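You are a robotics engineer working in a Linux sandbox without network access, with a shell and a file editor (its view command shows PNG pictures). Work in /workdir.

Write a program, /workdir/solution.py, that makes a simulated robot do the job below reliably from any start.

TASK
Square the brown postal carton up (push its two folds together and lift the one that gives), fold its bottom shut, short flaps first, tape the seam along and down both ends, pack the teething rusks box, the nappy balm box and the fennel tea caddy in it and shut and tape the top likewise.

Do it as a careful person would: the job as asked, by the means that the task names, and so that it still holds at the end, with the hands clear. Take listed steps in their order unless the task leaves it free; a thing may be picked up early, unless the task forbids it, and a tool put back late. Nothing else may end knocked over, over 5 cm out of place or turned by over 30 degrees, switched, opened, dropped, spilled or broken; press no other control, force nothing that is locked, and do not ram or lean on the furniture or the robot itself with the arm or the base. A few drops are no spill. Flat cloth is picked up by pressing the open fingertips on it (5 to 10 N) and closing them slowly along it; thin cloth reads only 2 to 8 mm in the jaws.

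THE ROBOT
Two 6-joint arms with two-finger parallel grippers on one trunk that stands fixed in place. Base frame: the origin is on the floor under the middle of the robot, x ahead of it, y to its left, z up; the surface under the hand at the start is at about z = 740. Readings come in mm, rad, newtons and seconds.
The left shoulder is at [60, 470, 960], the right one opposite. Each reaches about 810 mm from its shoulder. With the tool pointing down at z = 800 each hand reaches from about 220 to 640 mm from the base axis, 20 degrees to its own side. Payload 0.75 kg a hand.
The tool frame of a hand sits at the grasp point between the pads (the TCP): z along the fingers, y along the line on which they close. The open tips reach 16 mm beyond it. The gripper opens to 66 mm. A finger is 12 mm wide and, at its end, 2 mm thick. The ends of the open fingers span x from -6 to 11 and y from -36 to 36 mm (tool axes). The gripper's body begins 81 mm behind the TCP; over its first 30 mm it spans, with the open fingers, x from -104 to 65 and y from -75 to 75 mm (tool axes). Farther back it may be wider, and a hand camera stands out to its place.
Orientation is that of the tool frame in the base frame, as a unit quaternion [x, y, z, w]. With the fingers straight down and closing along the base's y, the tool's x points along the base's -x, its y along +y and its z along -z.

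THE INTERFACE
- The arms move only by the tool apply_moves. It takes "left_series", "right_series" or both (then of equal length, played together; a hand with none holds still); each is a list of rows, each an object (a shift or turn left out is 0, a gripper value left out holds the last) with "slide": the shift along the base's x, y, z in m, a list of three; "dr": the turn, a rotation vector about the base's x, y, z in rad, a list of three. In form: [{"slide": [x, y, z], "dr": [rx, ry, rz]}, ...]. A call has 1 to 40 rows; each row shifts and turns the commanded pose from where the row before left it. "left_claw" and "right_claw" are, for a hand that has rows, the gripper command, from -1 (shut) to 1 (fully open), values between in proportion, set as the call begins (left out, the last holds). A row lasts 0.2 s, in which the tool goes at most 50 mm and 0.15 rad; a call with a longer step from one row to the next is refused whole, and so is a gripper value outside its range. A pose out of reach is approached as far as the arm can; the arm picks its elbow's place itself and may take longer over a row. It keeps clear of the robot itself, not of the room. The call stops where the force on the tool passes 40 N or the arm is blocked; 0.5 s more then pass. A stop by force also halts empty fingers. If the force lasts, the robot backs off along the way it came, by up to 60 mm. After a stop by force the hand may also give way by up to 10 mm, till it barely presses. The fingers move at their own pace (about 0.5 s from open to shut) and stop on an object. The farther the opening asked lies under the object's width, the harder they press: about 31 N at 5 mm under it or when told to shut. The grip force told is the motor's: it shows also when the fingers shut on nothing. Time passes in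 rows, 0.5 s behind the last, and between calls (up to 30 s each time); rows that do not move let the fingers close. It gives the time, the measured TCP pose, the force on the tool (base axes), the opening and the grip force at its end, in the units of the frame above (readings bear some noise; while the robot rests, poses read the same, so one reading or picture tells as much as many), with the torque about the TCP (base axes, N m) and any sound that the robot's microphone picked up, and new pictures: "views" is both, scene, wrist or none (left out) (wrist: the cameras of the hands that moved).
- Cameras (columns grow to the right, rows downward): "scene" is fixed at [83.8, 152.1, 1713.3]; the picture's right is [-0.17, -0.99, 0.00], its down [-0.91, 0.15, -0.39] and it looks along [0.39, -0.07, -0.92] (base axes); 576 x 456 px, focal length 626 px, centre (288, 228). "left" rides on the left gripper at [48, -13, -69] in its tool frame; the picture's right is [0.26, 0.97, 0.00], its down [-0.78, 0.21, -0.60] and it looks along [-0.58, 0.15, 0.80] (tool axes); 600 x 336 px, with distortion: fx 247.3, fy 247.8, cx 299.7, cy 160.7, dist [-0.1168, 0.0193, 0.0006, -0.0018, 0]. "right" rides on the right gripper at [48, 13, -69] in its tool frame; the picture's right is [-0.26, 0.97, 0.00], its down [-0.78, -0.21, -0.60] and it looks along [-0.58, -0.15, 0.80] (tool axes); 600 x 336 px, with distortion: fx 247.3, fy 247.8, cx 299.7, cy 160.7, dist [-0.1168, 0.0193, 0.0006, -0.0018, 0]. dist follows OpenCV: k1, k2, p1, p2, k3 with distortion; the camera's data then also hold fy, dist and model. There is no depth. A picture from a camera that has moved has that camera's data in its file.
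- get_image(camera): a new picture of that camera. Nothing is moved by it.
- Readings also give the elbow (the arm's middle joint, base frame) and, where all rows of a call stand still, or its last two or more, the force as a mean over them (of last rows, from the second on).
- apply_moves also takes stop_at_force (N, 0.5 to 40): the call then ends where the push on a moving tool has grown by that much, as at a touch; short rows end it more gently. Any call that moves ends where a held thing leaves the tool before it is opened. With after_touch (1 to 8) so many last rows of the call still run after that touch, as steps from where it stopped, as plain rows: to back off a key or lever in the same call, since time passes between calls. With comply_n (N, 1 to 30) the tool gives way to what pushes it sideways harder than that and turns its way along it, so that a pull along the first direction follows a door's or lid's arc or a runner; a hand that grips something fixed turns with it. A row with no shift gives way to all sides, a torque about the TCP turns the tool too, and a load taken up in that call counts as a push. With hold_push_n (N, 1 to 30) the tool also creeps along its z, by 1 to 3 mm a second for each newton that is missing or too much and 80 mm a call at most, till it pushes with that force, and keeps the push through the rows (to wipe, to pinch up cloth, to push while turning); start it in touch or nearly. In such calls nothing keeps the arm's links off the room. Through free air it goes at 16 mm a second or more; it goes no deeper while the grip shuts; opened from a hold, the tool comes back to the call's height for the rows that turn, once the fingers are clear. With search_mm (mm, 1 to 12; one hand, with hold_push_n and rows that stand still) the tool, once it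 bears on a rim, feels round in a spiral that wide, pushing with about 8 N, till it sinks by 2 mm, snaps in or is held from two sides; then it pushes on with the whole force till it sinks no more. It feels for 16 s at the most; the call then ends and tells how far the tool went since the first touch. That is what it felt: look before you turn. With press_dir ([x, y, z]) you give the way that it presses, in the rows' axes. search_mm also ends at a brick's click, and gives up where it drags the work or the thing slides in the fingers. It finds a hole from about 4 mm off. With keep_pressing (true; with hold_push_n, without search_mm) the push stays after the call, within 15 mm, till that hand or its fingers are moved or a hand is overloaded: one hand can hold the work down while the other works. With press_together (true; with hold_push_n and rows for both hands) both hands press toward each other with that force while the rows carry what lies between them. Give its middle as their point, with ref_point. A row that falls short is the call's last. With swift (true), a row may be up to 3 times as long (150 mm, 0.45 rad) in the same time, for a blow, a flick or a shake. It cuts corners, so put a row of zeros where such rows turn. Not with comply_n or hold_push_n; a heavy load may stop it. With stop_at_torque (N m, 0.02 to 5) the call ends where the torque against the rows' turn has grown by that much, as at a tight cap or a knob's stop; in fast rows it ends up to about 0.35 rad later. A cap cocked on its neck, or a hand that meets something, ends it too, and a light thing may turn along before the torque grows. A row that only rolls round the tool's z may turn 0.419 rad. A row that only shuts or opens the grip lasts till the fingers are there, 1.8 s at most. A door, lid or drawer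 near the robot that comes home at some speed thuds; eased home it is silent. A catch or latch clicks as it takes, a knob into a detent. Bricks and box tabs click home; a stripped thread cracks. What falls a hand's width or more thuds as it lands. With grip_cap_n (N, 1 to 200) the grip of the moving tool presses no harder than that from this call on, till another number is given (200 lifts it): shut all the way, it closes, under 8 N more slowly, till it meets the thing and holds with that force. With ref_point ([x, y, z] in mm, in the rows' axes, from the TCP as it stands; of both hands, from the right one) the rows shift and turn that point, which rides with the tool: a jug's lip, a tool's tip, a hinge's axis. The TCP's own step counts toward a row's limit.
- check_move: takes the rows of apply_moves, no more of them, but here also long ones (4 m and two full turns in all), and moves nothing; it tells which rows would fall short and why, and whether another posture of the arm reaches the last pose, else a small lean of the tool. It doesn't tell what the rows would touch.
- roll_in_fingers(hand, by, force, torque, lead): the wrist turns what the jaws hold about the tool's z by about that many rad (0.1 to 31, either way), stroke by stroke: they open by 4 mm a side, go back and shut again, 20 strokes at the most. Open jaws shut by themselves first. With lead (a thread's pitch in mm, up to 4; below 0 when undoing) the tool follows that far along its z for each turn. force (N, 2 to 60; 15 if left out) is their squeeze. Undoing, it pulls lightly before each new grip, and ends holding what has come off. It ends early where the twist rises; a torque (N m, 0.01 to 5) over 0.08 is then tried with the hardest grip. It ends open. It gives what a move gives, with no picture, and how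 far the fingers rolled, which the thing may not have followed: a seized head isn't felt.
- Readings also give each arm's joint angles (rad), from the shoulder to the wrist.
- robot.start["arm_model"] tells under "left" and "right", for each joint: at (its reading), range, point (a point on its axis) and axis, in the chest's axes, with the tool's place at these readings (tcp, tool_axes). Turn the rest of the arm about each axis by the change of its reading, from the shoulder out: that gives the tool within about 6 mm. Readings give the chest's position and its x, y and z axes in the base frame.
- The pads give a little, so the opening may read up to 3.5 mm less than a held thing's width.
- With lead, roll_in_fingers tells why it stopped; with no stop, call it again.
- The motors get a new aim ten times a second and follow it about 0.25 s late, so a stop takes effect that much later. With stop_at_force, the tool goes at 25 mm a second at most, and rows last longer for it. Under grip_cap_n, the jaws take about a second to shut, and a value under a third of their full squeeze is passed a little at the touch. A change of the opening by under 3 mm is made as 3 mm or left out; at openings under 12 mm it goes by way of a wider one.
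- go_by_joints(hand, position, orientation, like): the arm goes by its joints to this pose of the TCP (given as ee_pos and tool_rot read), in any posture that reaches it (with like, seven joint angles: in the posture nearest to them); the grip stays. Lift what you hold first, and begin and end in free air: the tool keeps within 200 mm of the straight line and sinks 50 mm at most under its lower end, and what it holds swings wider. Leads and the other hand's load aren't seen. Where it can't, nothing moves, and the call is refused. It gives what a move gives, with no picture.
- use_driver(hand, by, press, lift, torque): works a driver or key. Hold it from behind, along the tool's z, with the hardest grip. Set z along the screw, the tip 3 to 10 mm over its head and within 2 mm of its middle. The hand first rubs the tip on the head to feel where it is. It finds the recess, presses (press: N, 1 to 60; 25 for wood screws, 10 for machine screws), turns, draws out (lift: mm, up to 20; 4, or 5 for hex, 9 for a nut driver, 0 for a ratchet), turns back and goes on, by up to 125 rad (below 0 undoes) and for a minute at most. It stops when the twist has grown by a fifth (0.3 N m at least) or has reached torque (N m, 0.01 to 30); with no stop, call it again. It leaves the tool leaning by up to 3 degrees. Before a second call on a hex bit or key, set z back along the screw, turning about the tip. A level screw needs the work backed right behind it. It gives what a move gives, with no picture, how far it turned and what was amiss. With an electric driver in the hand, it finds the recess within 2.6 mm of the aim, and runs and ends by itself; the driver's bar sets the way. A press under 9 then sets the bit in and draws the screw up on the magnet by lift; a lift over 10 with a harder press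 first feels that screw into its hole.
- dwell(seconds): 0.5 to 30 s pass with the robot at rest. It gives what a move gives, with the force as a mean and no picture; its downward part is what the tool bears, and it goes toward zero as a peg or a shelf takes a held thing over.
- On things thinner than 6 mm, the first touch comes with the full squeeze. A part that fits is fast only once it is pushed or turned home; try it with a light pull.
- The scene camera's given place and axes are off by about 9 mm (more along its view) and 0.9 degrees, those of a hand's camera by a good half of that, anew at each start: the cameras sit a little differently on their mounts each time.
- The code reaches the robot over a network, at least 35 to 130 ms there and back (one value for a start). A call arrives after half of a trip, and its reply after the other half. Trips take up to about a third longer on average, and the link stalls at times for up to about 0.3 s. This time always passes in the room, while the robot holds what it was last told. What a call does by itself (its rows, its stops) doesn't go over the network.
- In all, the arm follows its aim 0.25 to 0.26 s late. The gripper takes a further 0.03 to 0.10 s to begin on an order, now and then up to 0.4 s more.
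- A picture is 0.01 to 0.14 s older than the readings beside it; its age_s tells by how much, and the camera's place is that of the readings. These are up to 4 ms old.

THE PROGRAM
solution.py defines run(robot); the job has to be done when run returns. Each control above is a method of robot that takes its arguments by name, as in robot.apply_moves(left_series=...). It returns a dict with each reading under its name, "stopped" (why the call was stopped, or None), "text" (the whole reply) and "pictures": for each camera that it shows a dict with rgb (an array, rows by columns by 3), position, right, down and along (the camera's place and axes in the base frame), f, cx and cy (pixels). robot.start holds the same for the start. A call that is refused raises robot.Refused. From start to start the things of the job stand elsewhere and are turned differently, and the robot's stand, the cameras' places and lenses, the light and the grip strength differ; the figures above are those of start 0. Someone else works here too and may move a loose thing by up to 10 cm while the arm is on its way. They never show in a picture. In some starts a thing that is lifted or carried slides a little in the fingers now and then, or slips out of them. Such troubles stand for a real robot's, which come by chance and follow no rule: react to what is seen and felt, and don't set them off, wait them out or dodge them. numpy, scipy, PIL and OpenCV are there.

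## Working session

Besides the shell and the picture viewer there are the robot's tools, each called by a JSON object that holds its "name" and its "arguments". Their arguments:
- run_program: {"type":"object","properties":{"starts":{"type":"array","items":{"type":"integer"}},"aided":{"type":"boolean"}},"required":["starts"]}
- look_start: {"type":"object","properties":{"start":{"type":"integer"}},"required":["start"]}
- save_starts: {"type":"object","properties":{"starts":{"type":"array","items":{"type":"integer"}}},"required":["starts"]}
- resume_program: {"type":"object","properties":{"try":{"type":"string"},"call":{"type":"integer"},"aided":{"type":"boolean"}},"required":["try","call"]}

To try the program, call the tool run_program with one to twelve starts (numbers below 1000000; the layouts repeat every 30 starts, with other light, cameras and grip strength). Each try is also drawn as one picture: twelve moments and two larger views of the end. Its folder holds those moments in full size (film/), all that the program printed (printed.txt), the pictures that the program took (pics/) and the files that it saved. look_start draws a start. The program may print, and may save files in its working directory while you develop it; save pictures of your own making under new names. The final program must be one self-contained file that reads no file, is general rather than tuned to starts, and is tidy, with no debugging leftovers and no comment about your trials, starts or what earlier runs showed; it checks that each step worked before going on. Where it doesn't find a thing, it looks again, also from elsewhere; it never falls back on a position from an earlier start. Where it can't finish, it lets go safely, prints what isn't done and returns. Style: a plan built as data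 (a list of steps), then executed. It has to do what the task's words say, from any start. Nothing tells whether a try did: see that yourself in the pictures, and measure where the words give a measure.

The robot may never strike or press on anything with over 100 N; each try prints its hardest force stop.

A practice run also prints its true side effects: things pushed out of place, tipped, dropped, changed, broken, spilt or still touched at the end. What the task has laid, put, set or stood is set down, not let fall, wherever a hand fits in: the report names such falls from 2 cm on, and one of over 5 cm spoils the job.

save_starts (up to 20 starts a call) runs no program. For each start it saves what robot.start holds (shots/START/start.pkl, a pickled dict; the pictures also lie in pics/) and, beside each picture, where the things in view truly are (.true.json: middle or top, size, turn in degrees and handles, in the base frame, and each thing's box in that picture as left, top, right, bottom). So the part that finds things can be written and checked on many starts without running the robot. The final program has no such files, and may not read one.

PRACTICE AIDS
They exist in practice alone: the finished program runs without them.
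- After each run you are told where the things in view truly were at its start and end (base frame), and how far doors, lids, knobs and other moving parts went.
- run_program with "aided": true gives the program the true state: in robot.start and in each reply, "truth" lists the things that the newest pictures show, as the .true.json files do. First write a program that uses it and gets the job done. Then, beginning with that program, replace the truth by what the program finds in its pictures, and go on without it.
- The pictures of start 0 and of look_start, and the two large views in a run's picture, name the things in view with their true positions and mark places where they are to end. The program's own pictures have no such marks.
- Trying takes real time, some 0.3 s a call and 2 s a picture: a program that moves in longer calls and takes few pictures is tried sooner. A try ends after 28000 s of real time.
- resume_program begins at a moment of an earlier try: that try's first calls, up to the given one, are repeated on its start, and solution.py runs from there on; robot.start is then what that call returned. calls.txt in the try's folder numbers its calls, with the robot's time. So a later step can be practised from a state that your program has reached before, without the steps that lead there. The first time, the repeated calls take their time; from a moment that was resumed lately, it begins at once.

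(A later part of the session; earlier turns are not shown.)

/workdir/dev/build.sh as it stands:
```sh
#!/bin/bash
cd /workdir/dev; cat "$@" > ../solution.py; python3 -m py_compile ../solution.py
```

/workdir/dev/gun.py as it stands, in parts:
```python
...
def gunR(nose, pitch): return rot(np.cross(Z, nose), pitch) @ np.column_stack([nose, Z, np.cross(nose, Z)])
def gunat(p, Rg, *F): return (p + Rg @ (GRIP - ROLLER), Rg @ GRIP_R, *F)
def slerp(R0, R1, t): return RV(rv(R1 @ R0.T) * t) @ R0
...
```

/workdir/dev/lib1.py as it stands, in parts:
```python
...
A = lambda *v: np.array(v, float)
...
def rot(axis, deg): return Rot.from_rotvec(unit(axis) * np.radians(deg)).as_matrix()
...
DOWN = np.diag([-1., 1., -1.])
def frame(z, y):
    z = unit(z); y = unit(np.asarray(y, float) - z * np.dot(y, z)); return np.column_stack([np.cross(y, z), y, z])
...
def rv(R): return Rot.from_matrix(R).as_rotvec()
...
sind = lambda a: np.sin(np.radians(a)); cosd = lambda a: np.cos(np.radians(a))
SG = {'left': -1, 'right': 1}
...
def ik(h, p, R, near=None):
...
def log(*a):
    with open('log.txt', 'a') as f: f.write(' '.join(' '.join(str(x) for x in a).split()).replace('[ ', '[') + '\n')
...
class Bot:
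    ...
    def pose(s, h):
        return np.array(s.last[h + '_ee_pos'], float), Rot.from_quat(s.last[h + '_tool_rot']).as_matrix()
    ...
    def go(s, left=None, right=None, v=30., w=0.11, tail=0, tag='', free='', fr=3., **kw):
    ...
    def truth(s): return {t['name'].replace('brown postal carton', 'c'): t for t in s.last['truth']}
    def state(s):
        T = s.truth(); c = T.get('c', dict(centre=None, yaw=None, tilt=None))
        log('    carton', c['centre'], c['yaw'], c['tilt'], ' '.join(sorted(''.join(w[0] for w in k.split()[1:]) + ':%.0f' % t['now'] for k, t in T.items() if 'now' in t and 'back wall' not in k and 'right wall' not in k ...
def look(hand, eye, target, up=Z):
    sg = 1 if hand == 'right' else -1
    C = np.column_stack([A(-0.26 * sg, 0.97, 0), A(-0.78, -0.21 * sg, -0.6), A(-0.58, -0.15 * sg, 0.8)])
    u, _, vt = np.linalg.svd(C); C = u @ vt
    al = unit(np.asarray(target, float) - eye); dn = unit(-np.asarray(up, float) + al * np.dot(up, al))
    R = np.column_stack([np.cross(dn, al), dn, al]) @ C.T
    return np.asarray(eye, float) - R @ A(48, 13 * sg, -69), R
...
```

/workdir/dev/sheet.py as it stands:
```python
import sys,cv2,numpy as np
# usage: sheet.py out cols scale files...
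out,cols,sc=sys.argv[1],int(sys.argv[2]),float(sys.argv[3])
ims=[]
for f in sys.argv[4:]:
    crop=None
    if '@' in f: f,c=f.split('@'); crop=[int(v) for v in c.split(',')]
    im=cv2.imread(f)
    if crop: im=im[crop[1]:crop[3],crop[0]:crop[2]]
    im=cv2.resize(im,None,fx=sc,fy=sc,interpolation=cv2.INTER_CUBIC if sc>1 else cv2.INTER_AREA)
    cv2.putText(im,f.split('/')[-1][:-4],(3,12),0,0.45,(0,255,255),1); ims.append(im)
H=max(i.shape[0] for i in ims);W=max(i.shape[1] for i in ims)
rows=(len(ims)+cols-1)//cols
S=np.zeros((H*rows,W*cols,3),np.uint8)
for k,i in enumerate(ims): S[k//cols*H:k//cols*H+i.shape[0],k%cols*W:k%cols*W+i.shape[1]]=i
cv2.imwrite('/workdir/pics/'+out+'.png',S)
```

{"name": "resume_program", "arguments": {"try": "runs/028_start5", "call": 10, "aided": true}}

```text
start 5: the program ran to its end; ended at 85 s after 20 calls; force stops 0; side effects: parcel gun is still touched; picture: runs/029_start5/film.png
truly, at the start (base frame, mm): brown postal carton middle [446.0, 0.0, 742.0], turned -89.0 degrees; teething rusks box middle [556.0, 310.0, 779.0], turned -95.0 degrees; brown postal carton inside top [401.0, -1.0, 828.0], turned -89.0 degrees; nappy balm box middle [382.0, 325.0, 761.0], turned -91.0 degrees; fennel tea caddy middle [469.0, 317.0, 780.0], turned -95.0 degrees; brown postal carton front bottom flap middle [352.0, -2.0, 742.0], turned to 0.0 degrees (shut 90.0, open 0.0); brown postal carton left bottom flap middle [355.0, 33.0, 749.0], turned to 0.0 degrees (shut 90.0, open 0.0); brown postal carton back bottom flap middle [356.0, -172.0, 752.0], turned to 0.0 degrees (shut 90.0, open 0.0); brown postal carton left wall middle [445.0, 35.0, 749.0], turned to 2.0 degrees (shut 90.0, open 0.0); brown postal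 carton back wall middle [450.0, -170.0, 752.0], turned to 178.0 degrees (shut 90.0, open 0.0); brown postal carton left top flap middle [535.0, 38.0, 749.0], turned to 0.0 degrees (shut 90.0, open 0.0); brown postal carton front top flap middle [540.0, 3.0, 742.0], turned to 0.0 degrees (shut 90.0, open 0.0); brown postal carton back top flap middle [544.0, -167.0, 752.0], turned to 0.0 degrees (shut 90.0, open 0.0); cream goods tray middle [471.0, 317.0, 747.0], turned -95.0 degrees
truly, at the end (base frame, mm): teething rusks box middle [556.0, 310.0, 779.0], turned -95.0 degrees; brown postal carton inside top [404.0, -2.0, 828.0], turned -90.0 degrees; nappy balm box middle [382.0, 325.0, 761.0], turned -91.0 degrees; fennel tea caddy middle [469.0, 317.0, 780.0], turned -95.0 degrees; red tape gun middle [495.0, -244.0, 952.0], turned 4.0 degrees; brown postal carton left wall middle [449.0, 33.0, 749.0], turned to 2.0 degrees (shut 90.0, open 0.0); brown postal carton left top flap middle [539.0, 32.0, 749.0], turned to 0.0 degrees (shut 90.0, open 0.0); brown postal carton left bottom flap middle [359.0, 33.0, 749.0], turned to 0.0 degrees (shut 90.0, open 0.0); brown postal carton front top flap middle [543.0, -3.0, 742.0], turned to 0.1 degrees (shut 90.0, open 0.0); brown postal carton front bottom flap middle [355.0, -2.0, 742.0], turned to 0.1 degrees (shut 90.0, open 0.0); brown postal carton back wall middle [448.0, -172.0, 752.0], turned to 178.0 degrees (shut 90.0, open 0.0); brown postal carton right top flap middle [537.0, -208.0, 745.0], turned to -0.1 degrees (shut 90.0, open 0.0); brown postal carton back top flap middle [541.0, -173.0, 751.0], turned to 0.4 degrees (shut 90.0, open 0.0); brown postal carton back bottom flap middle [354.0, -172.0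, 751.0], turned to 0.4 degrees (shut 90.0, open 0.0); cream goods tray middle [471.0, 317.0, 747.0], turned -95.0 degrees; postal carton leaflet middle [802.0, -68.0, 873.0], turned -76.0 degrees
truly, parts that move: brown postal carton front bottom flap turns from 90 (shut) to 0 (open) degrees: 0 at the start, 0 to 0.1 on the way, 0.1 at the end; brown postal carton left bottom flap turns from 90 (shut) to 0 (open) degrees: 0 at the start, 0 to 0 on the way, 0 at the end; brown postal carton back bottom flap turns from 90 (shut) to 0 (open) degrees: 0 at the start, 0 to 0.5 on the way, 0.4 at the end; brown postal carton left wall turns from 90 (shut) to 0 (open) degrees: 2 at the start, 2 to 2 on the way, 2 at the end; brown postal carton back wall turns from 90 (shut) to 0 (open) degrees: 178 at the start, 178 to 178 on the way, 178 at the end; brown postal carton left top flap turns from 90 (shut) to 0 (open) degrees: 0 at the start, 0 to 0 on the way, 0 at the end; brown postal carton front top flap turns from 90 (shut) to 0 (open) degrees: 0 at the start, 0 to 0.1 on the way, 0.1 at the end; brown postal carton back top flap turns from 90 (shut) to 0 (open) degrees: 0 at the start, 0 to 0.5 on the way, 0.4 at the end
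```

```bash
cd /workdir; dev/L | cut -c1-260 | grep -v '^[0-9]* l '; ls runs/029_start5/pics | grep scene.png | tr '\n' ' '; P=runs/029_start5/pics; python3 dev/sheet.py a 4 1.0 $(ls $P/*scene.png | tail -8 | sed 's/$/@160,100,560,400/')
```

```text
1 r [424 -102 957] e [-2.6 -0.5 -5. ] 0.7 F [-3 -2 -8]
2 r [426 -102 930] e [0.2 0. -3.2] 0.5 F [2 0 1]
3 r [414 -105 896] e [-11.7 -2.8 -37.5] 9.8 F [1 1 8]
gun [-1.5 16.8 6.4] h [2.1 6. 3.7] -5.0 83 [746.0, 1037.0] w 24.3 []
4 r [348 -109 897] e [-8.5 -6.6 -36.4] 9.0 F [6 3 -2]
gun [-1.4 18.1 5.8] h [2.5 5.9 2.4] -6.0 82 [746.0, 1038.0] w 24.5 []
carton None None None lw:2
, 0.19] right_grip_width: 24.5 right_grasp_force: 32.4 right_joint angles: [0.571, 0.391, 0.0, 2.239, 2.056, 1.0, -0.332] right_elbow: [201.9, -378.8, 1214.8] left joints allow a turn about the tool's z of: [3.142, -2.793] right joints allow a turn about the t
5 r [355 -101 965] e [-0.9 1.3 -7.1] 0.7 F [2 2 -12]
gun [3.4 9.1 6.5] h [2.3 15.4 3.4] -2.0 90 [784.0, 1106.0] w 21.7 []
carton None None None lw:2
6 r [513 -173 983] e [-0.7 -0.6 -0.1] 1.4 F [-11 -2 -2]
7 r [516 -173 956] e [1.5 -1. 0.1] 0.7 F [0 -1 0]
8 r [508 -178 922] e [-5.5 -6.2 -33.2] 6.6 F [2 1 10]
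gun [-5.8 -6.3 7.4] h [-6.5 17.6 3. ] -158.0 82 [716.0, 1051.0] w 23.9 []
9 r [436 -177 920] e [-8.1 -5.2 -35.2] 6.8 F [9 2 -1]
gun [-5.7 -6.9 7.3] h [-5.7 19.4 2.4] -157.0 81 [714.0, 1050.0] w 24.3 []
carton None None None lw:2
.71, 0.2] right_grip_width: 24.3 right_grasp_force: 32.7 right_joint angles: [0.262, 0.476, 0.0, 1.913, 1.52, 1.197, 0.867] right_elbow: [243.9, -421.0, 1199.2] left joints allow a turn about the tool's z of: [3.142, -2.793] right joints allow a turn about the
10 r [442 -170 986] e [-1.5 1.8 -7.5] 0.6 F [2 1 -10]
gun [-4. 2. 2.8] h [-5.3 11.4 6.2] 162.0 92 [787.0, 1106.0] w 21.7 []
carton None None None lw:2
11 r [576 -242 905] e [0.3 0.5 0.4] 2.9 F [-13 -1 0]
12 r [576 -242 877] e [-0.3 0.1 0.6] 0.8 F [-13 -1 0]
13 r [576 -241 871] e [0.1 0.8 -5.8] 2.1 F [1 3 19]
gun [-5.9 -7. 3.6] h [-6.8 2. 6.2] 180.0 90 [691.0, 982.0] w 21.7 []
14 r [512 -249 874] e [5.9 -6.8 -3.1] 2.9 F [13 0 16]
gun [-7.8 -3.9 1.9] h [-8.5 2. 7.6] 178.0 90 [687.0, 989.0] w 21.7 []
carton None None None lw:2
, 0.19] right_grip_width: 21.7 right_grasp_force: 33.3 right_joint angles: [0.056, 0.833, 0.0, 1.497, 1.377, 1.499, 1.578] right_elbow: [321.1, -455.0, 1117.9] left joints allow a turn about the tool's z of: [3.142, -2.793] right joints allow a turn about the 
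15 r [507 -241 908] e [1.2 1. -6.8] 0.2 F [13 1 -12]
gun [-7.9 -4.1 1.9] h [-8.2 2.6 7.2] 176.0 93 [723.0, 1022.0] w 21.7 []
carton None None None lw:2
16 r [386 -242 954] e [0. -0.1 -7.9] 3.5 F [9 1 -11]
17 r [384 -241 933] e [-2.1 0.6 -0.7] 1.1 F [-3 -1 0]
18 r [379 -242 920] e [-7.6 0.3 -13.4] 5.2 F [1 0 9]
gun [3.2 9.8 3.9] h [2.5 13.6 5.2] 0.0 90 [748.0, 1061.0] w 21.7 []
19 r [439 -242 918] e [-7.5 -0.2 -15.4] 6.0 F [-8 0 8]
gun [2.1 9. 4.4] h [2. 13.4 5.9] 0.0 89 [747.0, 1060.0] w 21.7 []
carton None None None lw:2
-0.19] right_grip_width: 21.7 right_grasp_force: 33.1 right_joint angles: [0.096, 0.445, 0.0, 2.077, 1.618, 1.274, -0.157] right_elbow: [242.1, -452.9, 1204.9] left joints allow a turn about the tool's z of: [3.142, -2.793] right joints allow a turn about the 
20 r [446 -242 971] e [0. -0.5 -0.8] 0.6 F [0 0 -10]
gun [1.6 8.1 3.3] h [1.3 13.8 6.4] 4.0 94 [789.0, 1114.0] w 21.7 []
carton None None None lw:2
020_scene.png 021_scene.png 026_scene.png 027_scene.png 032_scene.png 033_scene.png 038_scene.png 039_scene.png 
```

View /workdir/pics/a.png

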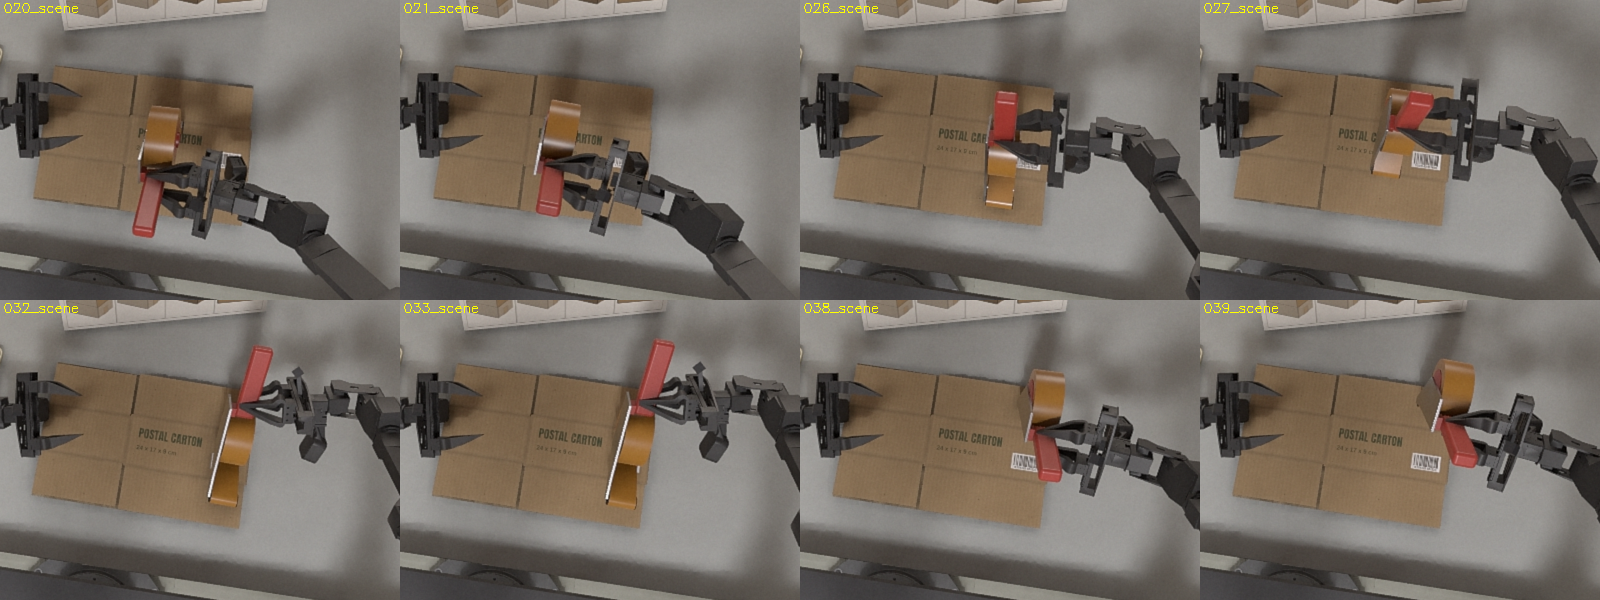

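```bash
cd /workdir
cat > /tmp/r1.py <<'E'
exec(open('/workdir/dev/lib1.py').read()); exec(open('/workdir/dev/gun.py').read())
def marg(h,p,R,near=None):
    s=SG[h]; D=np.linalg.norm(p-R@A(0,0,199.7)-A(60,-470*s,960)); q=ik(h,p,R,near)
    return D,q
print('taping: max wrist distance, min|q5|, range q4, q6')
for H in (187,101):
  for psi in (-90,-60,-45,-30,-15,0,15):
    out=[]
    for xc,yc in ((380,0),(380,-80),(440,0),(440,-80),(500,-80)):
        n=A(cosd(psi),sind(psi),0); C=A(xc,yc,740+H)
        path=[(132,-50,75),(132,0,70),(120,12,65),(60,12,55),(0,12,55),(-60,12,50),(-120,12,45),(-132,0,40),(-132,-50,35),(-132,-50,50),(-135,-50,70)]
        q=None;Q=[];Ds=[]
        for s_,z,p in path:
            D,q1=marg('right',*gunat(C+s_*n+z*Z,gunR(n,p)),q); Ds.append(D)
            if q1 is not None: q=q1;Q.append(q)
        Q=np.degrees(Q) if Q else np.zeros((1,6))
        out.append('D%d q5 %d..%d q4 %d..%d'%(max(Ds),Q[:,4].min(),Q[:,4].max(),Q[:,3].min(),Q[:,3].max()))
    print(H,psi,' | '.join(out))
E
python3 /tmp/r1.py
```

```text
taping: max wrist distance, min|q5|, range q4, q6
187 -90 D782 q5 71..83 q4 -86..-80 | D704 q5 66..83 q4 -90..-77 | D794 q5 63..77 q4 -89..-79 | D717 q5 58..76 q4 -94..-80 | D734 q5 51..71 q4 -97..-79
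187 -60 D635 q5 -66..-31 q4 60..101 | D555 q5 -68..-24 q4 42..94 | D637 q5 -55..-24 q4 54..99 | D559 q5 -62..-17 q4 29..94 | D570 q5 -56..-11 q4 17..95
187 -45 D550 q5 -57..-11 q4 10..93 | D473 q5 10..59 q4 159..265 | D551 q5 6..51 q4 168..272 | D474 q5 8..53 q4 135..262 | D483 q5 -47..20 q4 39..126
187 -30 D463 q5 11..48 q4 113..258 | D394 q5 13..52 q4 107..251 | D478 q5 8..42 q4 96..253 | D441 q5 12..46 q4 98..243 | D491 q5 12..41 q4 89..232
187 -15 D476 q5 13..42 q4 91..231 | D438 q5 16..47 q4 92..228 | D522 q5 14..40 q4 83..216 | D488 q5 18..48 q4 87..208 | D540 q5 19..51 q4 80..187
187 0 D526 q5 20..52 q4 82..188 | D489 q5 20..60 q4 84..185 | D575 q5 24..57 q4 76..169 | D542 q5 29..63 q4 80..161 | D596 q5 37..68 q4 74..143
187 15 D582 q5 38..69 q4 77..142 | D544 q5 45..74 q4 80..128 | D632 q5 47..71 q4 74..127 | D597 q5 58..80 q4 77..114 | D651 q5 65..73 q4 82..105
101 -90 D779 q5 70..84 q4 -91..-80 | D700 q5 68..85 q4 -97..-79 | D790 q5 64..75 q4 -95..-83 | D713 q5 61..81 q4 -103..-78 | D730 q5 55..69 q4 -108..-84
101 -60 D630 q5 -66..-37 q4 43..98 | D550 q5 -68..-35 q4 26..89 | D633 q5 -61..-31 q4 35..101 | D553 q5 -63..-29 q4 17..87 | D563 q5 -57..-24 q4 9..86
101 -45 D543 q5 -58..-25 q4 5..84 | D463 q5 27..62 q4 168..256 | D542 q5 -53..-20 q4 -5..81 | D463 q5 24..57 q4 157..250 | D470 q5 21..51 q4 146..245
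101 -30 D450 q5 23..53 q4 144..244 | D370 q5 31..60 q4 132..238 | D451 q5 22..49 q4 128..236 | D412 q5 29..56 q4 121..228 | D467 q5 27..51 q4 110..217
101 -15 D452 q5 28..54 q4 111..217 | D413 q5 34..62 q4 107..214 | D502 q5 28..51 q4 100..204 | D468 q5 35..59 q4 100..199 | D523 q5 36..57 q4 92..185
101 0 D509 q5 37..59 q4 93..186 | D471 q5 41..69 q4 93..183 | D560 q5 39..58 q4 85..172 | D526 q5 45..67 q4 87..166 | D581 q5 48..66 q4 81..151
101 15 D567 q5 50..68 q4 83..150 | D528 q5 57..77 q4 84..140 | D618 q5 55..72 q4 75..136 | D582 q5 64..77 q4 80..123 | D637 q5 68..78 q4 78..112
```

```bash
cd /workdir; ls runs/024_start5/film; python3 dev/sheet.py a 2 1.0 runs/024_start5/film/$(ls runs/024_start5/film | tail -1) runs/029_start5/film/$(ls runs/029_start5/film | tail -2 | head -1); python3 -c "
import cv2;print(cv2.imread('/workdir/pics/a.png').shape)"
```

```text
00_0s.png
01_9s.png
02_14s.png
03_25s.png
04_27s.png
05_34s.png
06_44s.png
07_105s.png
08_112s.png
09_122s.png
10_126s.png
11_134s.png
(400, 1280, 3)
```

View /workdir/runs/029_start5/film.png

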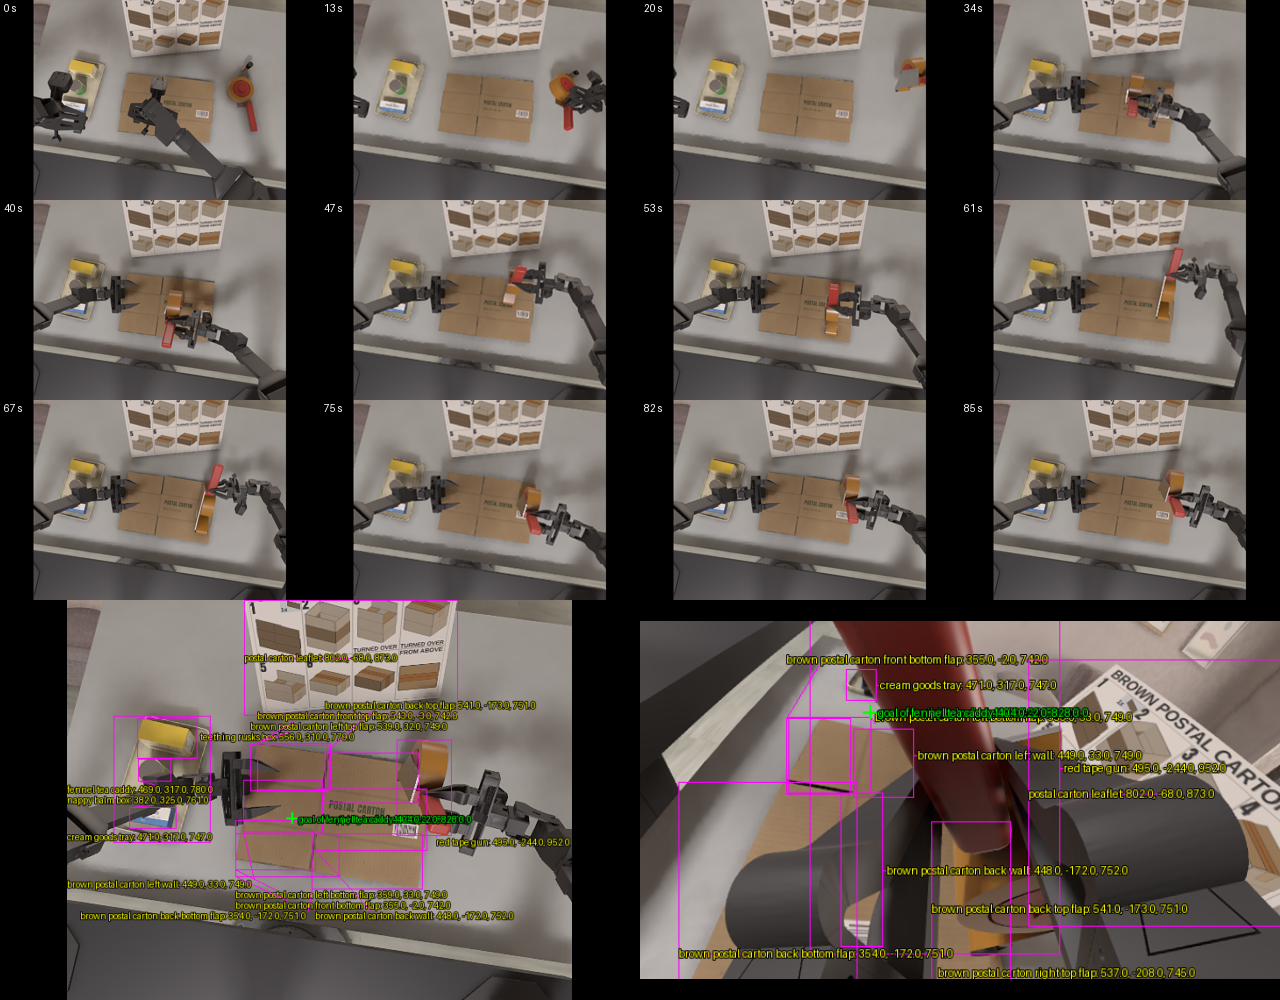

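```bash
cd /workdir; cat > dev/m.py <<'E'
def run(robot):
    b = Bot(robot)
    b.go(left=([330, 330, 1000], DOWN), right=([380, -330, 1000], DOWN), views='scene', left_claw=.2, right_claw=.2, free='lr'); b.state()
    for h, y in (('left', 100), ('right', -130)):
        for x, z in ((260, 830), (200, 830), (160, 830), (160, 800), (160, 880)):
            p, R = b.pose(h); R1 = frame(X, Y)
            rows = [{'slide': list((A(x, y, 1000) - p) / 1000), 'dr': list(rv(R1 @ R.T))}, {'slide': [0, 0, (z - 1000) / 1000]}]
            r = robot.check_move(**{h + '_series': rows}); log(h, x, z, r['text'][:300])
    b.go(left=look('left', A(330, 250, 1000), A(0, -100, 750)), views='wrist', tail=1)
E
dev/build.sh lib1.py sq.py gun.py m.py
```

```text
(no output)
```

{"name": "resume_program", "arguments": {"try": "runs/024_start5", "call": 23, "aided": true}}

```text
start 5: the program ran to its end; ended at 119 s after 12 calls; force stops 0; side effects: none; picture: runs/030_start5/film.png
truly, at the start (base frame, mm): brown postal carton middle [446.0, 0.0, 742.0], turned -89.0 degrees; teething rusks box middle [556.0, 310.0, 779.0], turned -95.0 degrees; brown postal carton inside top [401.0, -1.0, 828.0], turned -89.0 degrees; nappy balm box middle [382.0, 325.0, 761.0], turned -91.0 degrees; fennel tea caddy middle [469.0, 317.0, 780.0], turned -95.0 degrees; brown postal carton front bottom flap middle [352.0, -2.0, 742.0], turned to 0.0 degrees (shut 90.0, open 0.0); brown postal carton left bottom flap middle [355.0, 33.0, 749.0], turned to 0.0 degrees (shut 90.0, open 0.0); brown postal carton back bottom flap middle [356.0, -172.0, 752.0], turned to 0.0 degrees (shut 90.0, open 0.0); brown postal carton left wall middle [445.0, 35.0, 749.0], turned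 to 2.0 degrees (shut 90.0, open 0.0); brown postal carton back wall middle [450.0, -170.0, 752.0], turned to 178.0 degrees (shut 90.0, open 0.0); brown postal carton left top flap middle [535.0, 38.0, 749.0], turned to 0.0 degrees (shut 90.0, open 0.0); brown postal carton front top flap middle [540.0, 3.0, 742.0], turned to 0.0 degrees (shut 90.0, open 0.0); brown postal carton back top flap middle [544.0, -167.0, 752.0], turned to 0.0 degrees (shut 90.0, open 0.0); cream goods tray middle [471.0, 317.0, 747.0], turned -95.0 degrees
truly, at the end (base frame, mm): brown postal carton middle [450.0, -68.0, 742.0], turned -90.0 degrees; teething rusks box middle [556.0, 310.0, 779.0], turned -95.0 degrees; fennel tea caddy middle [469.0, 317.0, 780.0], turned -95.0 degrees; brown postal carton left bottom flap middle [359.0, 48.0, 829.0], turned to -0.0 degrees (shut 90.0, open 0.0); brown postal carton right bottom flap middle [361.0, -196.0, 828.0], turned to 0.0 degrees (shut 90.0, open 0.0); brown postal carton right wall middle [451.0, -195.0, 828.0], turned to 86.1 degrees (shut 90.0, open 0.0); brown postal carton left wall middle [449.0, 48.0, 829.0], turned to 86.1 degrees (shut 90.0, open 0.0); brown postal carton back bottom flap middle [356.0, -80.0, 915.0], turned to 0.0 degrees (shut 90.0, open 0.0); brown postal carton right top flap middle [541.0, -195.0, 828.0], turned to 0.0 degrees (shut 90.0, open 0.0); brown postal carton back wall middle [450.0, -79.0, 915.0], turned to 93.9 degrees (shut 90.0, open 0.0); red tape gun middle [534.0, -415.0, 769.0], turned 15.0 degrees; brown postal carton back top flap middle [544.0, -78.0, 915.0], turned to 0.0 degrees (shut 90.0, open 0.0); cream goods tray middle [471.0, 317.0, 747.0], turned -95.0 degrees; brown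 postal carton left top flap middle [539.0, 49.0, 829.0], turned to -0.0 degrees (shut 90.0, open 0.0); brown postal carton front bottom flap middle [356.0, -69.0, 742.0], turned to 0.0 degrees (shut 90.0, open 0.0)
truly, parts that move: brown postal carton front bottom flap turns from 90 (shut) to 0 (open) degrees: 0 at the start, 0 to 0 on the way, 0 at the end; brown postal carton left bottom flap turns from 90 (shut) to 0 (open) degrees: 0 at the start, 0 to 0 on the way, -0 at the end; brown postal carton back bottom flap turns from 90 (shut) to 0 (open) degrees: 0 at the start, 0 to 0 on the way, 0 at the end; brown postal carton left wall turns from 90 (shut) to 0 (open) degrees: 2 at the start, 2 to 86.1 on the way, 86.1 at the end; brown postal carton back wall turns from 90 (shut) to 0 (open) degrees: 178 at the start, 93.9 to 178 on the way, 93.9 at the end; brown postal carton left top flap turns from 90 (shut) to 0 (open) degrees: 0 at the start, 0 to 0 on the way, -0 at the end; brown postal carton front top flap turns from 90 (shut) to 0 (open) degrees: 0 at the start, 0 to 0 on the way, 0 at the end; brown postal carton back top flap turns from 90 (shut) to 0 (open) degrees: 0 at the start, 0 to 0 on the way, 0 at the end
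```

```bash
cd /workdir; dev/L | cut -c1-330; ls runs/030_start5/pics | grep png | tail -3
```

```text
1 l [329 329 1000] e [-0.7 -0.6 0.1] 0.3 F [7 -4 2]
1 r [383 -330 1009] e [2.8 -0.3 9. ] 1.4 F [9 3 0]
carton None None None lw:86
left 260 830 left hand would fall short: row 2 (row 2: the arm would meet the robot's body; short by 63.0 mm and 0.0 rad; no clear posture reaches the last pose from here)
left 200 830 left hand would fall short: row 2 (row 2: the arm would meet the robot's body; short by 66.0 mm and 0.0 rad; no clear posture reaches the last pose from here)
left 160 830 left hand would fall short: row 2 (row 2: the arm would meet the robot's body; short by 66.0 mm and 0.0 rad; no clear posture reaches the last pose from here)
left 160 800 left hand would fall short: row 2 (row 2: the arm would meet the robot's body; short by 95.0 mm and 0.0 rad; no clear posture reaches the last pose from here)
left 160 880 left hand would fall short: row 2 (row 2: the arm would meet the robot's body; short by 16.0 mm and 0.0 rad; no clear posture reaches the last pose from here; it does with the tool turned by [0.0, 0.262, 0.0] rad about the base axes)
right 260 830 right hand would fall short: row 2 (row 2: the arm would meet the robot's body; short by 63.0 mm and 0.0 rad; no clear posture reaches the last pose from here)
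right 200 830 right hand would fall short: row 2 (row 2: the arm would meet the robot's body; short by 65.0 mm and 0.0 rad; no clear posture reaches the last pose from here)
right 160 830 right hand would fall short: row 2 (row 2: the arm would meet the robot's body; short by 65.0 mm and 0.0 rad; no clear posture reaches the last pose from here)
right 160 800 right hand would fall short: row 2 (row 2: the arm would meet the robot's body; short by 94.0 mm and 0.0 rad; no clear posture reaches the last pose from here)
right 160 880 right hand would fall short: row 2 (row 2: the arm would meet the robot's body; short by 15.0 mm and 0.0 rad; no clear posture reaches the last pose from here; it does with the tool turned by [0.0, 0.192, -0.192] rad about the base axes)
2 l [277 195 962] e [-0.1 0.2 -0.2] 0.2 F [1 1 3]
035_scene.png
036_scene.png
047_left.png
```

```bash
cd /workdir; python3 dev/sheet.py a 2 1.3 runs/030_start5/pics/047_left.png runs/030_start5/pics/036_scene.png;  python3 - <<E
import cv2,numpy as np
im=cv2.imread('/workdir/pics/a.png'); cv2.imwrite('/workdir/pics/a.png',(255*(im/255.)**0.6).astype(np.uint8))
E
```

```text
(no output)
```

View /workdir/pics/a.png

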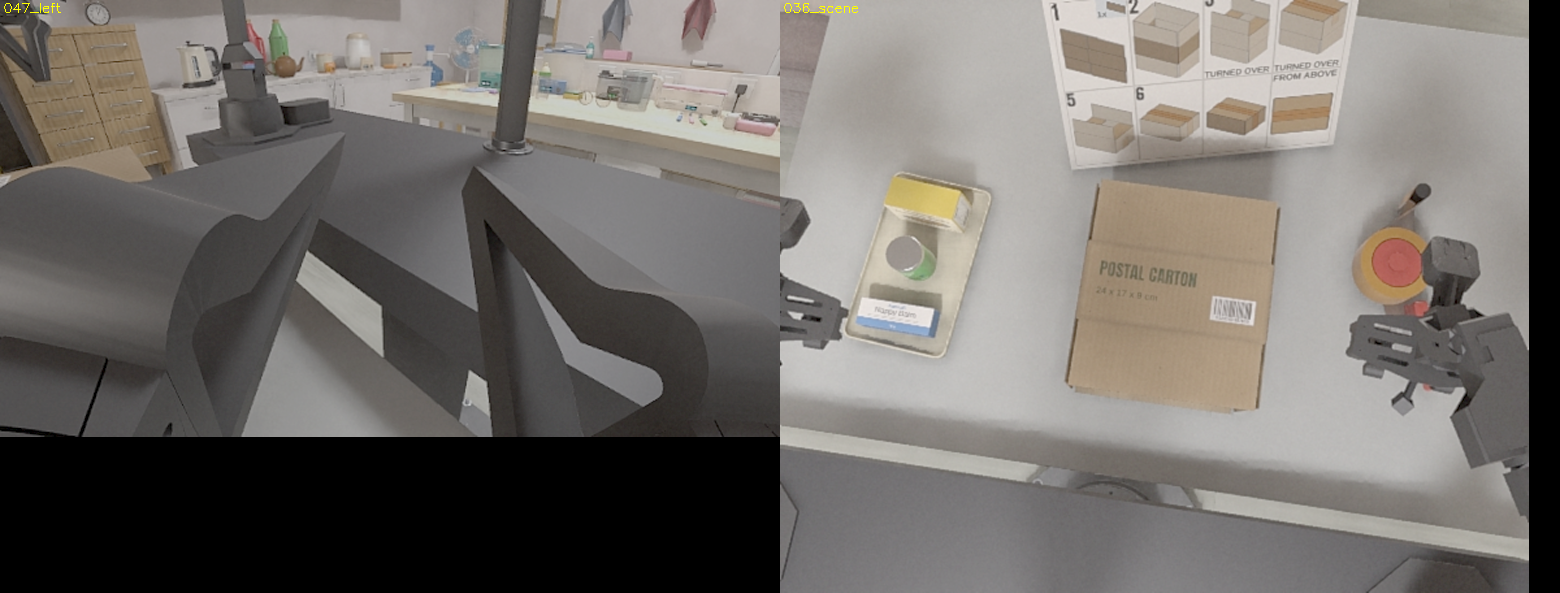

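```bash
cd /workdir
cat > dev/st.py <<'E'
def pinch(G, Rc, s, al=10, h=58, depth=14, back=0):
    R = Rc @ rot(X, -al) @ frame(Y, -X)
    return G + Rc @ A(122 * s, -133 + depth, h) - back * R[:, 2], R
def stand(b, E=A(355, -20, 0), E2=A(420, -50, 0)):
    T = b.truth(); c = T['c']; th = T['c left wall']['now']; u = A(cosd(c['yaw']), sind(c['yaw']), 0); v = np.cross(Z, u); R = np.column_stack([u, v, Z])
    G = A(*c['centre'][:2], 740 + 88.5) + 146 * cosd(th) * u
    two = lambda W, **kw: b.go(left=[pinch(*w[:2], -1, back=w[2]) for w in W], right=[pinch(*w[:2], 1, back=w[2]) for w in W], **kw)
    two([(G + 120 * Z, R, 60), (G + 10 * Z, R, 60)], left_claw=.3, right_claw=.3, free='lr', tail=1)
    two([(G, R, 45)], free='lr', tail=1, v=10)
    two([(G, R, 0)], v=8, tail=1, views='both'); b.state()
    two([(G, R, 0)], left_claw=-1, right_claw=-1, tail=4, free=''); b.state()
    def mid(t):
        a = 90 * t; P = G + (E - G) * t; P[2] = 740 + 136.5 * sind(a) + 88.5 * cosd(a) + 20
        return P, slerp(R, rot(Z, -90), t) @ rot(X, -a), 0
    two([mid(t) for t in np.linspace(0, .5, 5)], v=12, w=.06, tail=1, views='scene'); b.state()
    two([mid(t) for t in np.linspace(.6, 1, 5)], v=12, w=.06, tail=1, views='scene'); b.state()
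    P, R1, _ = mid(1); P = P - 17 * Z
    two([(P, R1, 0)], v=4, tail=1); b.state()
    b.go(right=pinch(P, R1, 1), right_claw=.2, tail=3); b.state()
    b.go(right=[pinch(P, R1, 1, back=45), (A(330, -330, 1060), DOWN)], v=15, tail=1, views='scene'); b.state()
    for t0 in (0, .5):
        b.go(left=[pinch(P + (E2 - E) * min(1, 2 * t), rot(Z, 90 * t) @ R1, -1) for t in t0 + np.linspace(.1, .5, 5)], v=10, w=.06, tail=1, views='scene'); b.state()
    b.go(left=(None, None), left_claw=.2, tail=3); b.state()
    b.go(left=[pinch(P + E2 - E, rot(Z, 90) @ R1, -1, back=45), (A(300, 300, 1060), DOWN)], v=15, tail=1, views='scene'); b.state()
E
cat > dev/m.py <<'E'
def run(robot):
    b = Bot(robot); b.more = 1
    stand(b)
E
dev/build.sh lib1.py sq.py gun.py st.py m.py
```

```text
(no output)
```

{"name": "resume_program", "arguments": {"try": "runs/024_start5", "call": 23, "aided": true}}

```text
start 5: the program crashed; ended at 112 s after 0 calls; force stops 0; side effects: none; picture: runs/031_start5/film.png
truly, at the start (base frame, mm): brown postal carton middle [446.0, 0.0, 742.0], turned -89.0 degrees; teething rusks box middle [556.0, 310.0, 779.0], turned -95.0 degrees; brown postal carton inside top [401.0, -1.0, 828.0], turned -89.0 degrees; nappy balm box middle [382.0, 325.0, 761.0], turned -91.0 degrees; fennel tea caddy middle [469.0, 317.0, 780.0], turned -95.0 degrees; brown postal carton front bottom flap middle [352.0, -2.0, 742.0], turned to 0.0 degrees (shut 90.0, open 0.0); brown postal carton left bottom flap middle [355.0, 33.0, 749.0], turned to 0.0 degrees (shut 90.0, open 0.0); brown postal carton back bottom flap middle [356.0, -172.0, 752.0], turned to 0.0 degrees (shut 90.0, open 0.0); brown postal carton left wall middle [445.0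, 35.0, 749.0], turned to 2.0 degrees (shut 90.0, open 0.0); brown postal carton back wall middle [450.0, -170.0, 752.0], turned to 178.0 degrees (shut 90.0, open 0.0); brown postal carton left top flap middle [535.0, 38.0, 749.0], turned to 0.0 degrees (shut 90.0, open 0.0); brown postal carton front top flap middle [540.0, 3.0, 742.0], turned to 0.0 degrees (shut 90.0, open 0.0); brown postal carton back top flap middle [544.0, -167.0, 752.0], turned to 0.0 degrees (shut 90.0, open 0.0); cream goods tray middle [471.0, 317.0, 747.0], turned -95.0 degrees
truly, at the end (base frame, mm): teething rusks box middle [556.0, 310.0, 779.0], turned -95.0 degrees; nappy balm box middle [382.0, 325.0, 761.0], turned -91.0 degrees; fennel tea caddy middle [469.0, 317.0, 780.0], turned -95.0 degrees; brown postal carton right wall middle [451.0, -195.0, 828.0], turned to 86.1 degrees (shut 90.0, open 0.0); brown postal carton back wall middle [450.0, -79.0, 915.0], turned to 93.9 degrees (shut 90.0, open 0.0); brown postal carton right top flap middle [541.0, -195.0, 828.0], turned to 0.0 degrees (shut 90.0, open 0.0); brown postal carton right bottom flap middle [361.0, -196.0, 828.0], turned to 0.0 degrees (shut 90.0, open 0.0); brown postal carton back top flap middle [544.0, -78.0, 915.0], turned to 0.0 degrees (shut 90.0, open 0.0); brown postal carton back bottom flap middle [356.0, -80.0, 915.0], turned to 0.0 degrees (shut 90.0, open 0.0); brown postal carton left wall middle [449.0, 48.0, 829.0], turned to 86.1 degrees (shut 90.0, open 0.0); cream goods tray middle [471.0, 317.0, 747.0], turned -95.0 degrees; brown postal carton left bottom flap middle [359.0, 48.0, 829.0], turned to -0.0 degrees (shut 90.0, open 0.0); brown postal carton left top flap middle [539.0,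 49.0, 829.0], turned to -0.0 degrees (shut 90.0, open 0.0); brown postal carton front bottom flap middle [356.0, -69.0, 742.0], turned to 0.0 degrees (shut 90.0, open 0.0); red tape gun middle [534.0, -415.0, 769.0], turned 15.0 degrees; postal carton leaflet middle [802.0, -68.0, 873.0], turned -76.0 degrees
truly, parts that move: brown postal carton front bottom flap turns from 90 (shut) to 0 (open) degrees: 0 at the start, 0 to 0 on the way, 0 at the end; brown postal carton left bottom flap turns from 90 (shut) to 0 (open) degrees: 0 at the start, 0 to 0 on the way, -0 at the end; brown postal carton back bottom flap turns from 90 (shut) to 0 (open) degrees: 0 at the start, 0 to 0 on the way, 0 at the end; brown postal carton left wall turns from 90 (shut) to 0 (open) degrees: 2 at the start, 2 to 86.1 on the way, 86.1 at the end; brown postal carton back wall turns from 90 (shut) to 0 (open) degrees: 178 at the start, 93.9 to 178 on the way, 93.9 at the end; brown postal carton left top flap turns from 90 (shut) to 0 (open) degrees: 0 at the start, 0 to 0 on the way, -0 at the end; brown postal carton front top flap turns from 90 (shut) to 0 (open) degrees: 0 at the start, 0 to 0 on the way, 0 at the end; brown postal carton back top flap turns from 90 (shut) to 0 (open) degrees: 0 at the start, 0 to 0 on the way, 0 at the end
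Traceback (most recent call last):
  File "solution.py", line 212, in run
    stand(b)
    ~~~~~^^^
  File "solution.py", line 190, in stand
    T = b.truth(); c = T['c']; th = T['c left wall']['now']; u = A(cosd(c['yaw']), sind(c['yaw']), 0); v = np.cross(Z, u); R = np.column_stack([u, v, Z])
                       ~^^^^^
KeyError: 'c'
```

```bash
cd /workdir; dev/L | cut -c1-330; P=runs/031_start5/pics; python3 dev/sheet.py a 4 0.9 $(ls $P/*scene.png | tail -7 | sed 's/$/@60,40,500,420/')
```

```text
cat: /workdir/runs/031_start5/log.txt: No such file or directory
```

View /workdir/pics/a.png

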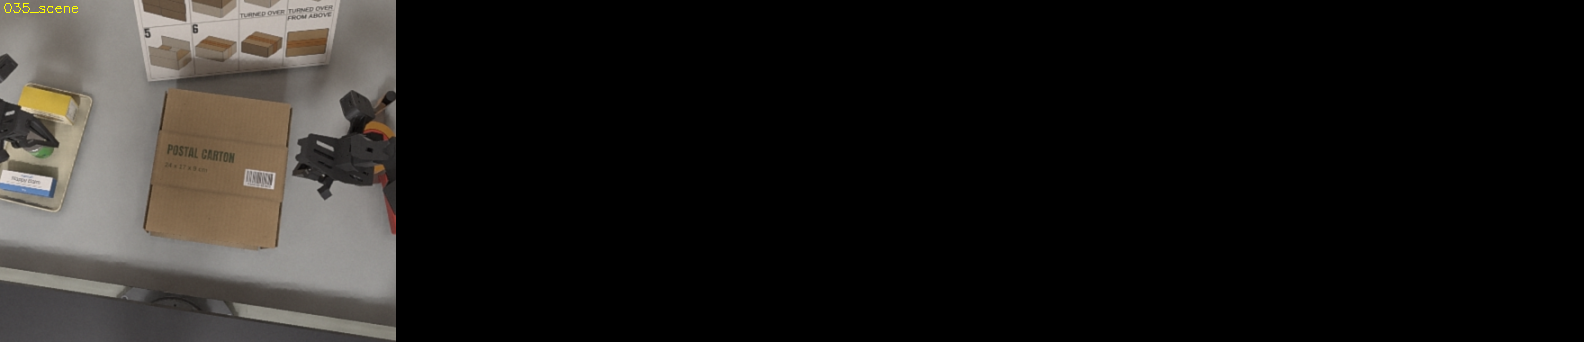

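```bash
cd /workdir; python3 - <<'E'
s=open('dev/lib1.py').read()
i=s.index("    def state(s):"); j=s.index("def look(")
s=s[:i]+'''    def carton(s):
        T = s.truth(); P, Q, D, E = [], [], [], []
        for k, sg in (('c left wall', 0), ('c right wall', 0), ('c back wall', 1)):
            if k in T: s.th = 180 - T[k]['now'] if sg else T[k]['now']
        th = getattr(s, 'th', 90); d = A(cosd(th), 0, sind(th))
        mid = dict(front=-86.75 * d, back=86.75 * d, left=-121.75 * X, right=121.75 * X); ax = dict(front=-X, back=X, left=d, right=-d); s.flaps = {}
        for k, t in T.items():
            w = k.split()
            if k == 'c': P.append(mid['front']); Q.append(t['centre'])
            elif w[0] == 'c' and w[-1] == 'wall': P.append(mid[w[1]]); Q.append(t['centre'])
            elif w[0] == 'c' and w[-1] == 'flap':
                e = 1 if w[2] == 'top' else -1; s.flaps[w[1][0] + w[2][0]] = t['now']
                P.append(mid[w[1]] + e * Y * (47 if w[1] in ('left', 'right') else 50.5)); Q.append(t['pivot']); D.append(-e * ax[w[1]] * 60); E.append(A(*t['axis']) * 60)
        if len(P) < 2 or not D: return None
        P, Q = np.array(P), np.array(Q); R = Rot.align_vectors(np.r_[Q - Q.mean(0), E], np.r_[P - P.mean(0), D])[0].as_matrix()
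        return Q.mean(0) - R @ P.mean(0), R
    def state(s):
        c = s.carton()
        if c is None: return log('    carton unseen')
        G, R = c; k = np.argmax(np.abs(R[2])); up = R[:, k] * np.sign(R[2, k])
        log('    carton', G.round().astype(int), 'yaw %.1f' % np.degrees(np.arctan2(R[1, 0], R[0, 0])), 'up', '-+'[int(R[2, k] > 0)] + 'uvw'[k], np.degrees(up[:2]), 'th %.0f' % s.th, ' '.join('%s:%.0f' % kv for kv in sorted(s.flaps.items()) if abs(kv[1]) > 1.5))
'''+s[j:]
open('dev/lib1.py','w').write(s)
s=open('dev/st.py').read()
i=s.index("    T = b.truth(); c"); j=s.index("    two = ")
s=s[:i]+"    G, R = b.carton(); G = G + 58 * cosd(b.th) * R[:, 0]; b.state()\n"+s[j:]
open('dev/st.py','w').write(s)
E
dev/build.sh lib1.py sq.py gun.py st.py m.py
cat > dev/S <<'E'
#!/bin/bash
# sheet of the last N pictures of a camera in the latest run: S cam N cols scale [crop]
cd /workdir; P=$(ls -d runs/* | tail -1)/pics; python3 dev/sheet.py a ${3:-4} ${4:-0.9} $(ls $P/*$1.png | tail -$2 | sed "s/\$/${5:+@$5}/")
E
chmod +x dev/S
```

```text
(no output)
```

{"name": "resume_program", "arguments": {"try": "runs/024_start5", "call": 23, "aided": true}}

```text
start 5: the program ran to its end; ended at 152 s after 13 calls; force stops 0; side effects: none; picture: runs/032_start5/film.png
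truly, at the start (base frame, mm): brown postal carton middle [446.0, 0.0, 742.0], turned -89.0 degrees; teething rusks box middle [556.0, 310.0, 779.0], turned -95.0 degrees; brown postal carton inside top [401.0, -1.0, 828.0], turned -89.0 degrees; nappy balm box middle [382.0, 325.0, 761.0], turned -91.0 degrees; fennel tea caddy middle [469.0, 317.0, 780.0], turned -95.0 degrees; brown postal carton front bottom flap middle [352.0, -2.0, 742.0], turned to 0.0 degrees (shut 90.0, open 0.0); brown postal carton left bottom flap middle [355.0, 33.0, 749.0], turned to 0.0 degrees (shut 90.0, open 0.0); brown postal carton back bottom flap middle [356.0, -172.0, 752.0], turned to 0.0 degrees (shut 90.0, open 0.0); brown postal carton left wall middle [445.0, 35.0, 749.0], turned to 2.0 degrees (shut 90.0, open 0.0); brown postal carton back wall middle [450.0, -170.0, 752.0], turned to 178.0 degrees (shut 90.0, open 0.0); brown postal carton left top flap middle [535.0, 38.0, 749.0], turned to 0.0 degrees (shut 90.0, open 0.0); brown postal carton front top flap middle [540.0, 3.0, 742.0], turned to 0.0 degrees (shut 90.0, open 0.0); brown postal carton back top flap middle [544.0, -167.0, 752.0], turned to 0.0 degrees (shut 90.0, open 0.0); cream goods tray middle [471.0, 317.0, 747.0], turned -95.0 degrees
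truly, at the end (base frame, mm): brown postal carton middle [418.0, -145.0, 876.0], turned -2.0 degrees; teething rusks box middle [556.0, 310.0, 779.0], turned -95.0 degrees; brown postal carton inside top [422.0, -58.0, 921.0], turned -2.0 degrees; nappy balm box middle [382.0, 325.0, 761.0], turned -91.0 degrees; fennel tea caddy middle [469.0, 317.0, 780.0], turned -95.0 degrees; brown postal carton front bottom flap middle [418.0, -145.0, 970.0], turned to 0.0 degrees (shut 90.0, open 0.0); brown postal carton left bottom flap middle [298.0, -53.0, 966.0], turned to -1.3 degrees (shut 90.0, open 0.0); brown postal carton back bottom flap middle [423.0, 29.0, 970.0], turned to -0.1 degrees (shut 90.0, open 0.0); brown postal carton left wall middle [299.0, -53.0, 876.0], turned to 90.5 degrees (shut 90.0, open 0.0); brown postal carton front top flap middle [418.0, -144.0, 783.0], turned to 0.3 degrees (shut 90.0, open 0.0); brown postal carton back wall middle [423.0, 29.0, 876.0], turned to 89.5 degrees (shut 90.0, open 0.0); brown postal carton right bottom flap middle [543.0, -63.0, 966.0], turned to -1.2 degrees (shut 90.0, open 0.0); cream goods tray middle [471.0, 317.0, 747.0], turned -95.0 degrees; red tape gun middle [534.0, -415.0, 769.0], turned 15.0 degrees; brown postal carton right wall middle [542.0, -63.0, 876.0], turned to 90.5 degrees (shut 90.0, open 0.0); brown postal carton left top flap middle [299.0, -53.0, 787.0], turned to -0.0 degrees (shut 90.0, open 0.0)
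truly, parts that move: brown postal carton front bottom flap turns from 90 (shut) to 0 (open) degrees: 0 at the start, 0 to 0 on the way, 0 at the end; brown postal carton left bottom flap turns from 90 (shut) to 0 (open) degrees: 0 at the start, -3.4 to 2.6 on the way, -1.3 at the end; brown postal carton back bottom flap turns from 90 (shut) to 0 (open) degrees: 0 at the start, -0.1 to 0 on the way, -0.1 at the end; brown postal carton left wall turns from 90 (shut) to 0 (open) degrees: 2 at the start, 2 to 91.4 on the way, 90.5 at the end; brown postal carton back wall turns from 90 (shut) to 0 (open) degrees: 178 at the start, 88.6 to 178 on the way, 89.5 at the end; brown postal carton left top flap turns from 90 (shut) to 0 (open) degrees: 0 at the start, 0 to 0 on the way, -0 at the end; brown postal carton front top flap turns from 90 (shut) to 0 (open) degrees: 0 at the start, 0 to 0.3 on the way, 0.3 at the end; brown postal carton back top flap turns from 90 (shut) to 0 (open) degrees: 0 at the start, -0.5 to 0.1 on the way, -0.5 at the end
```

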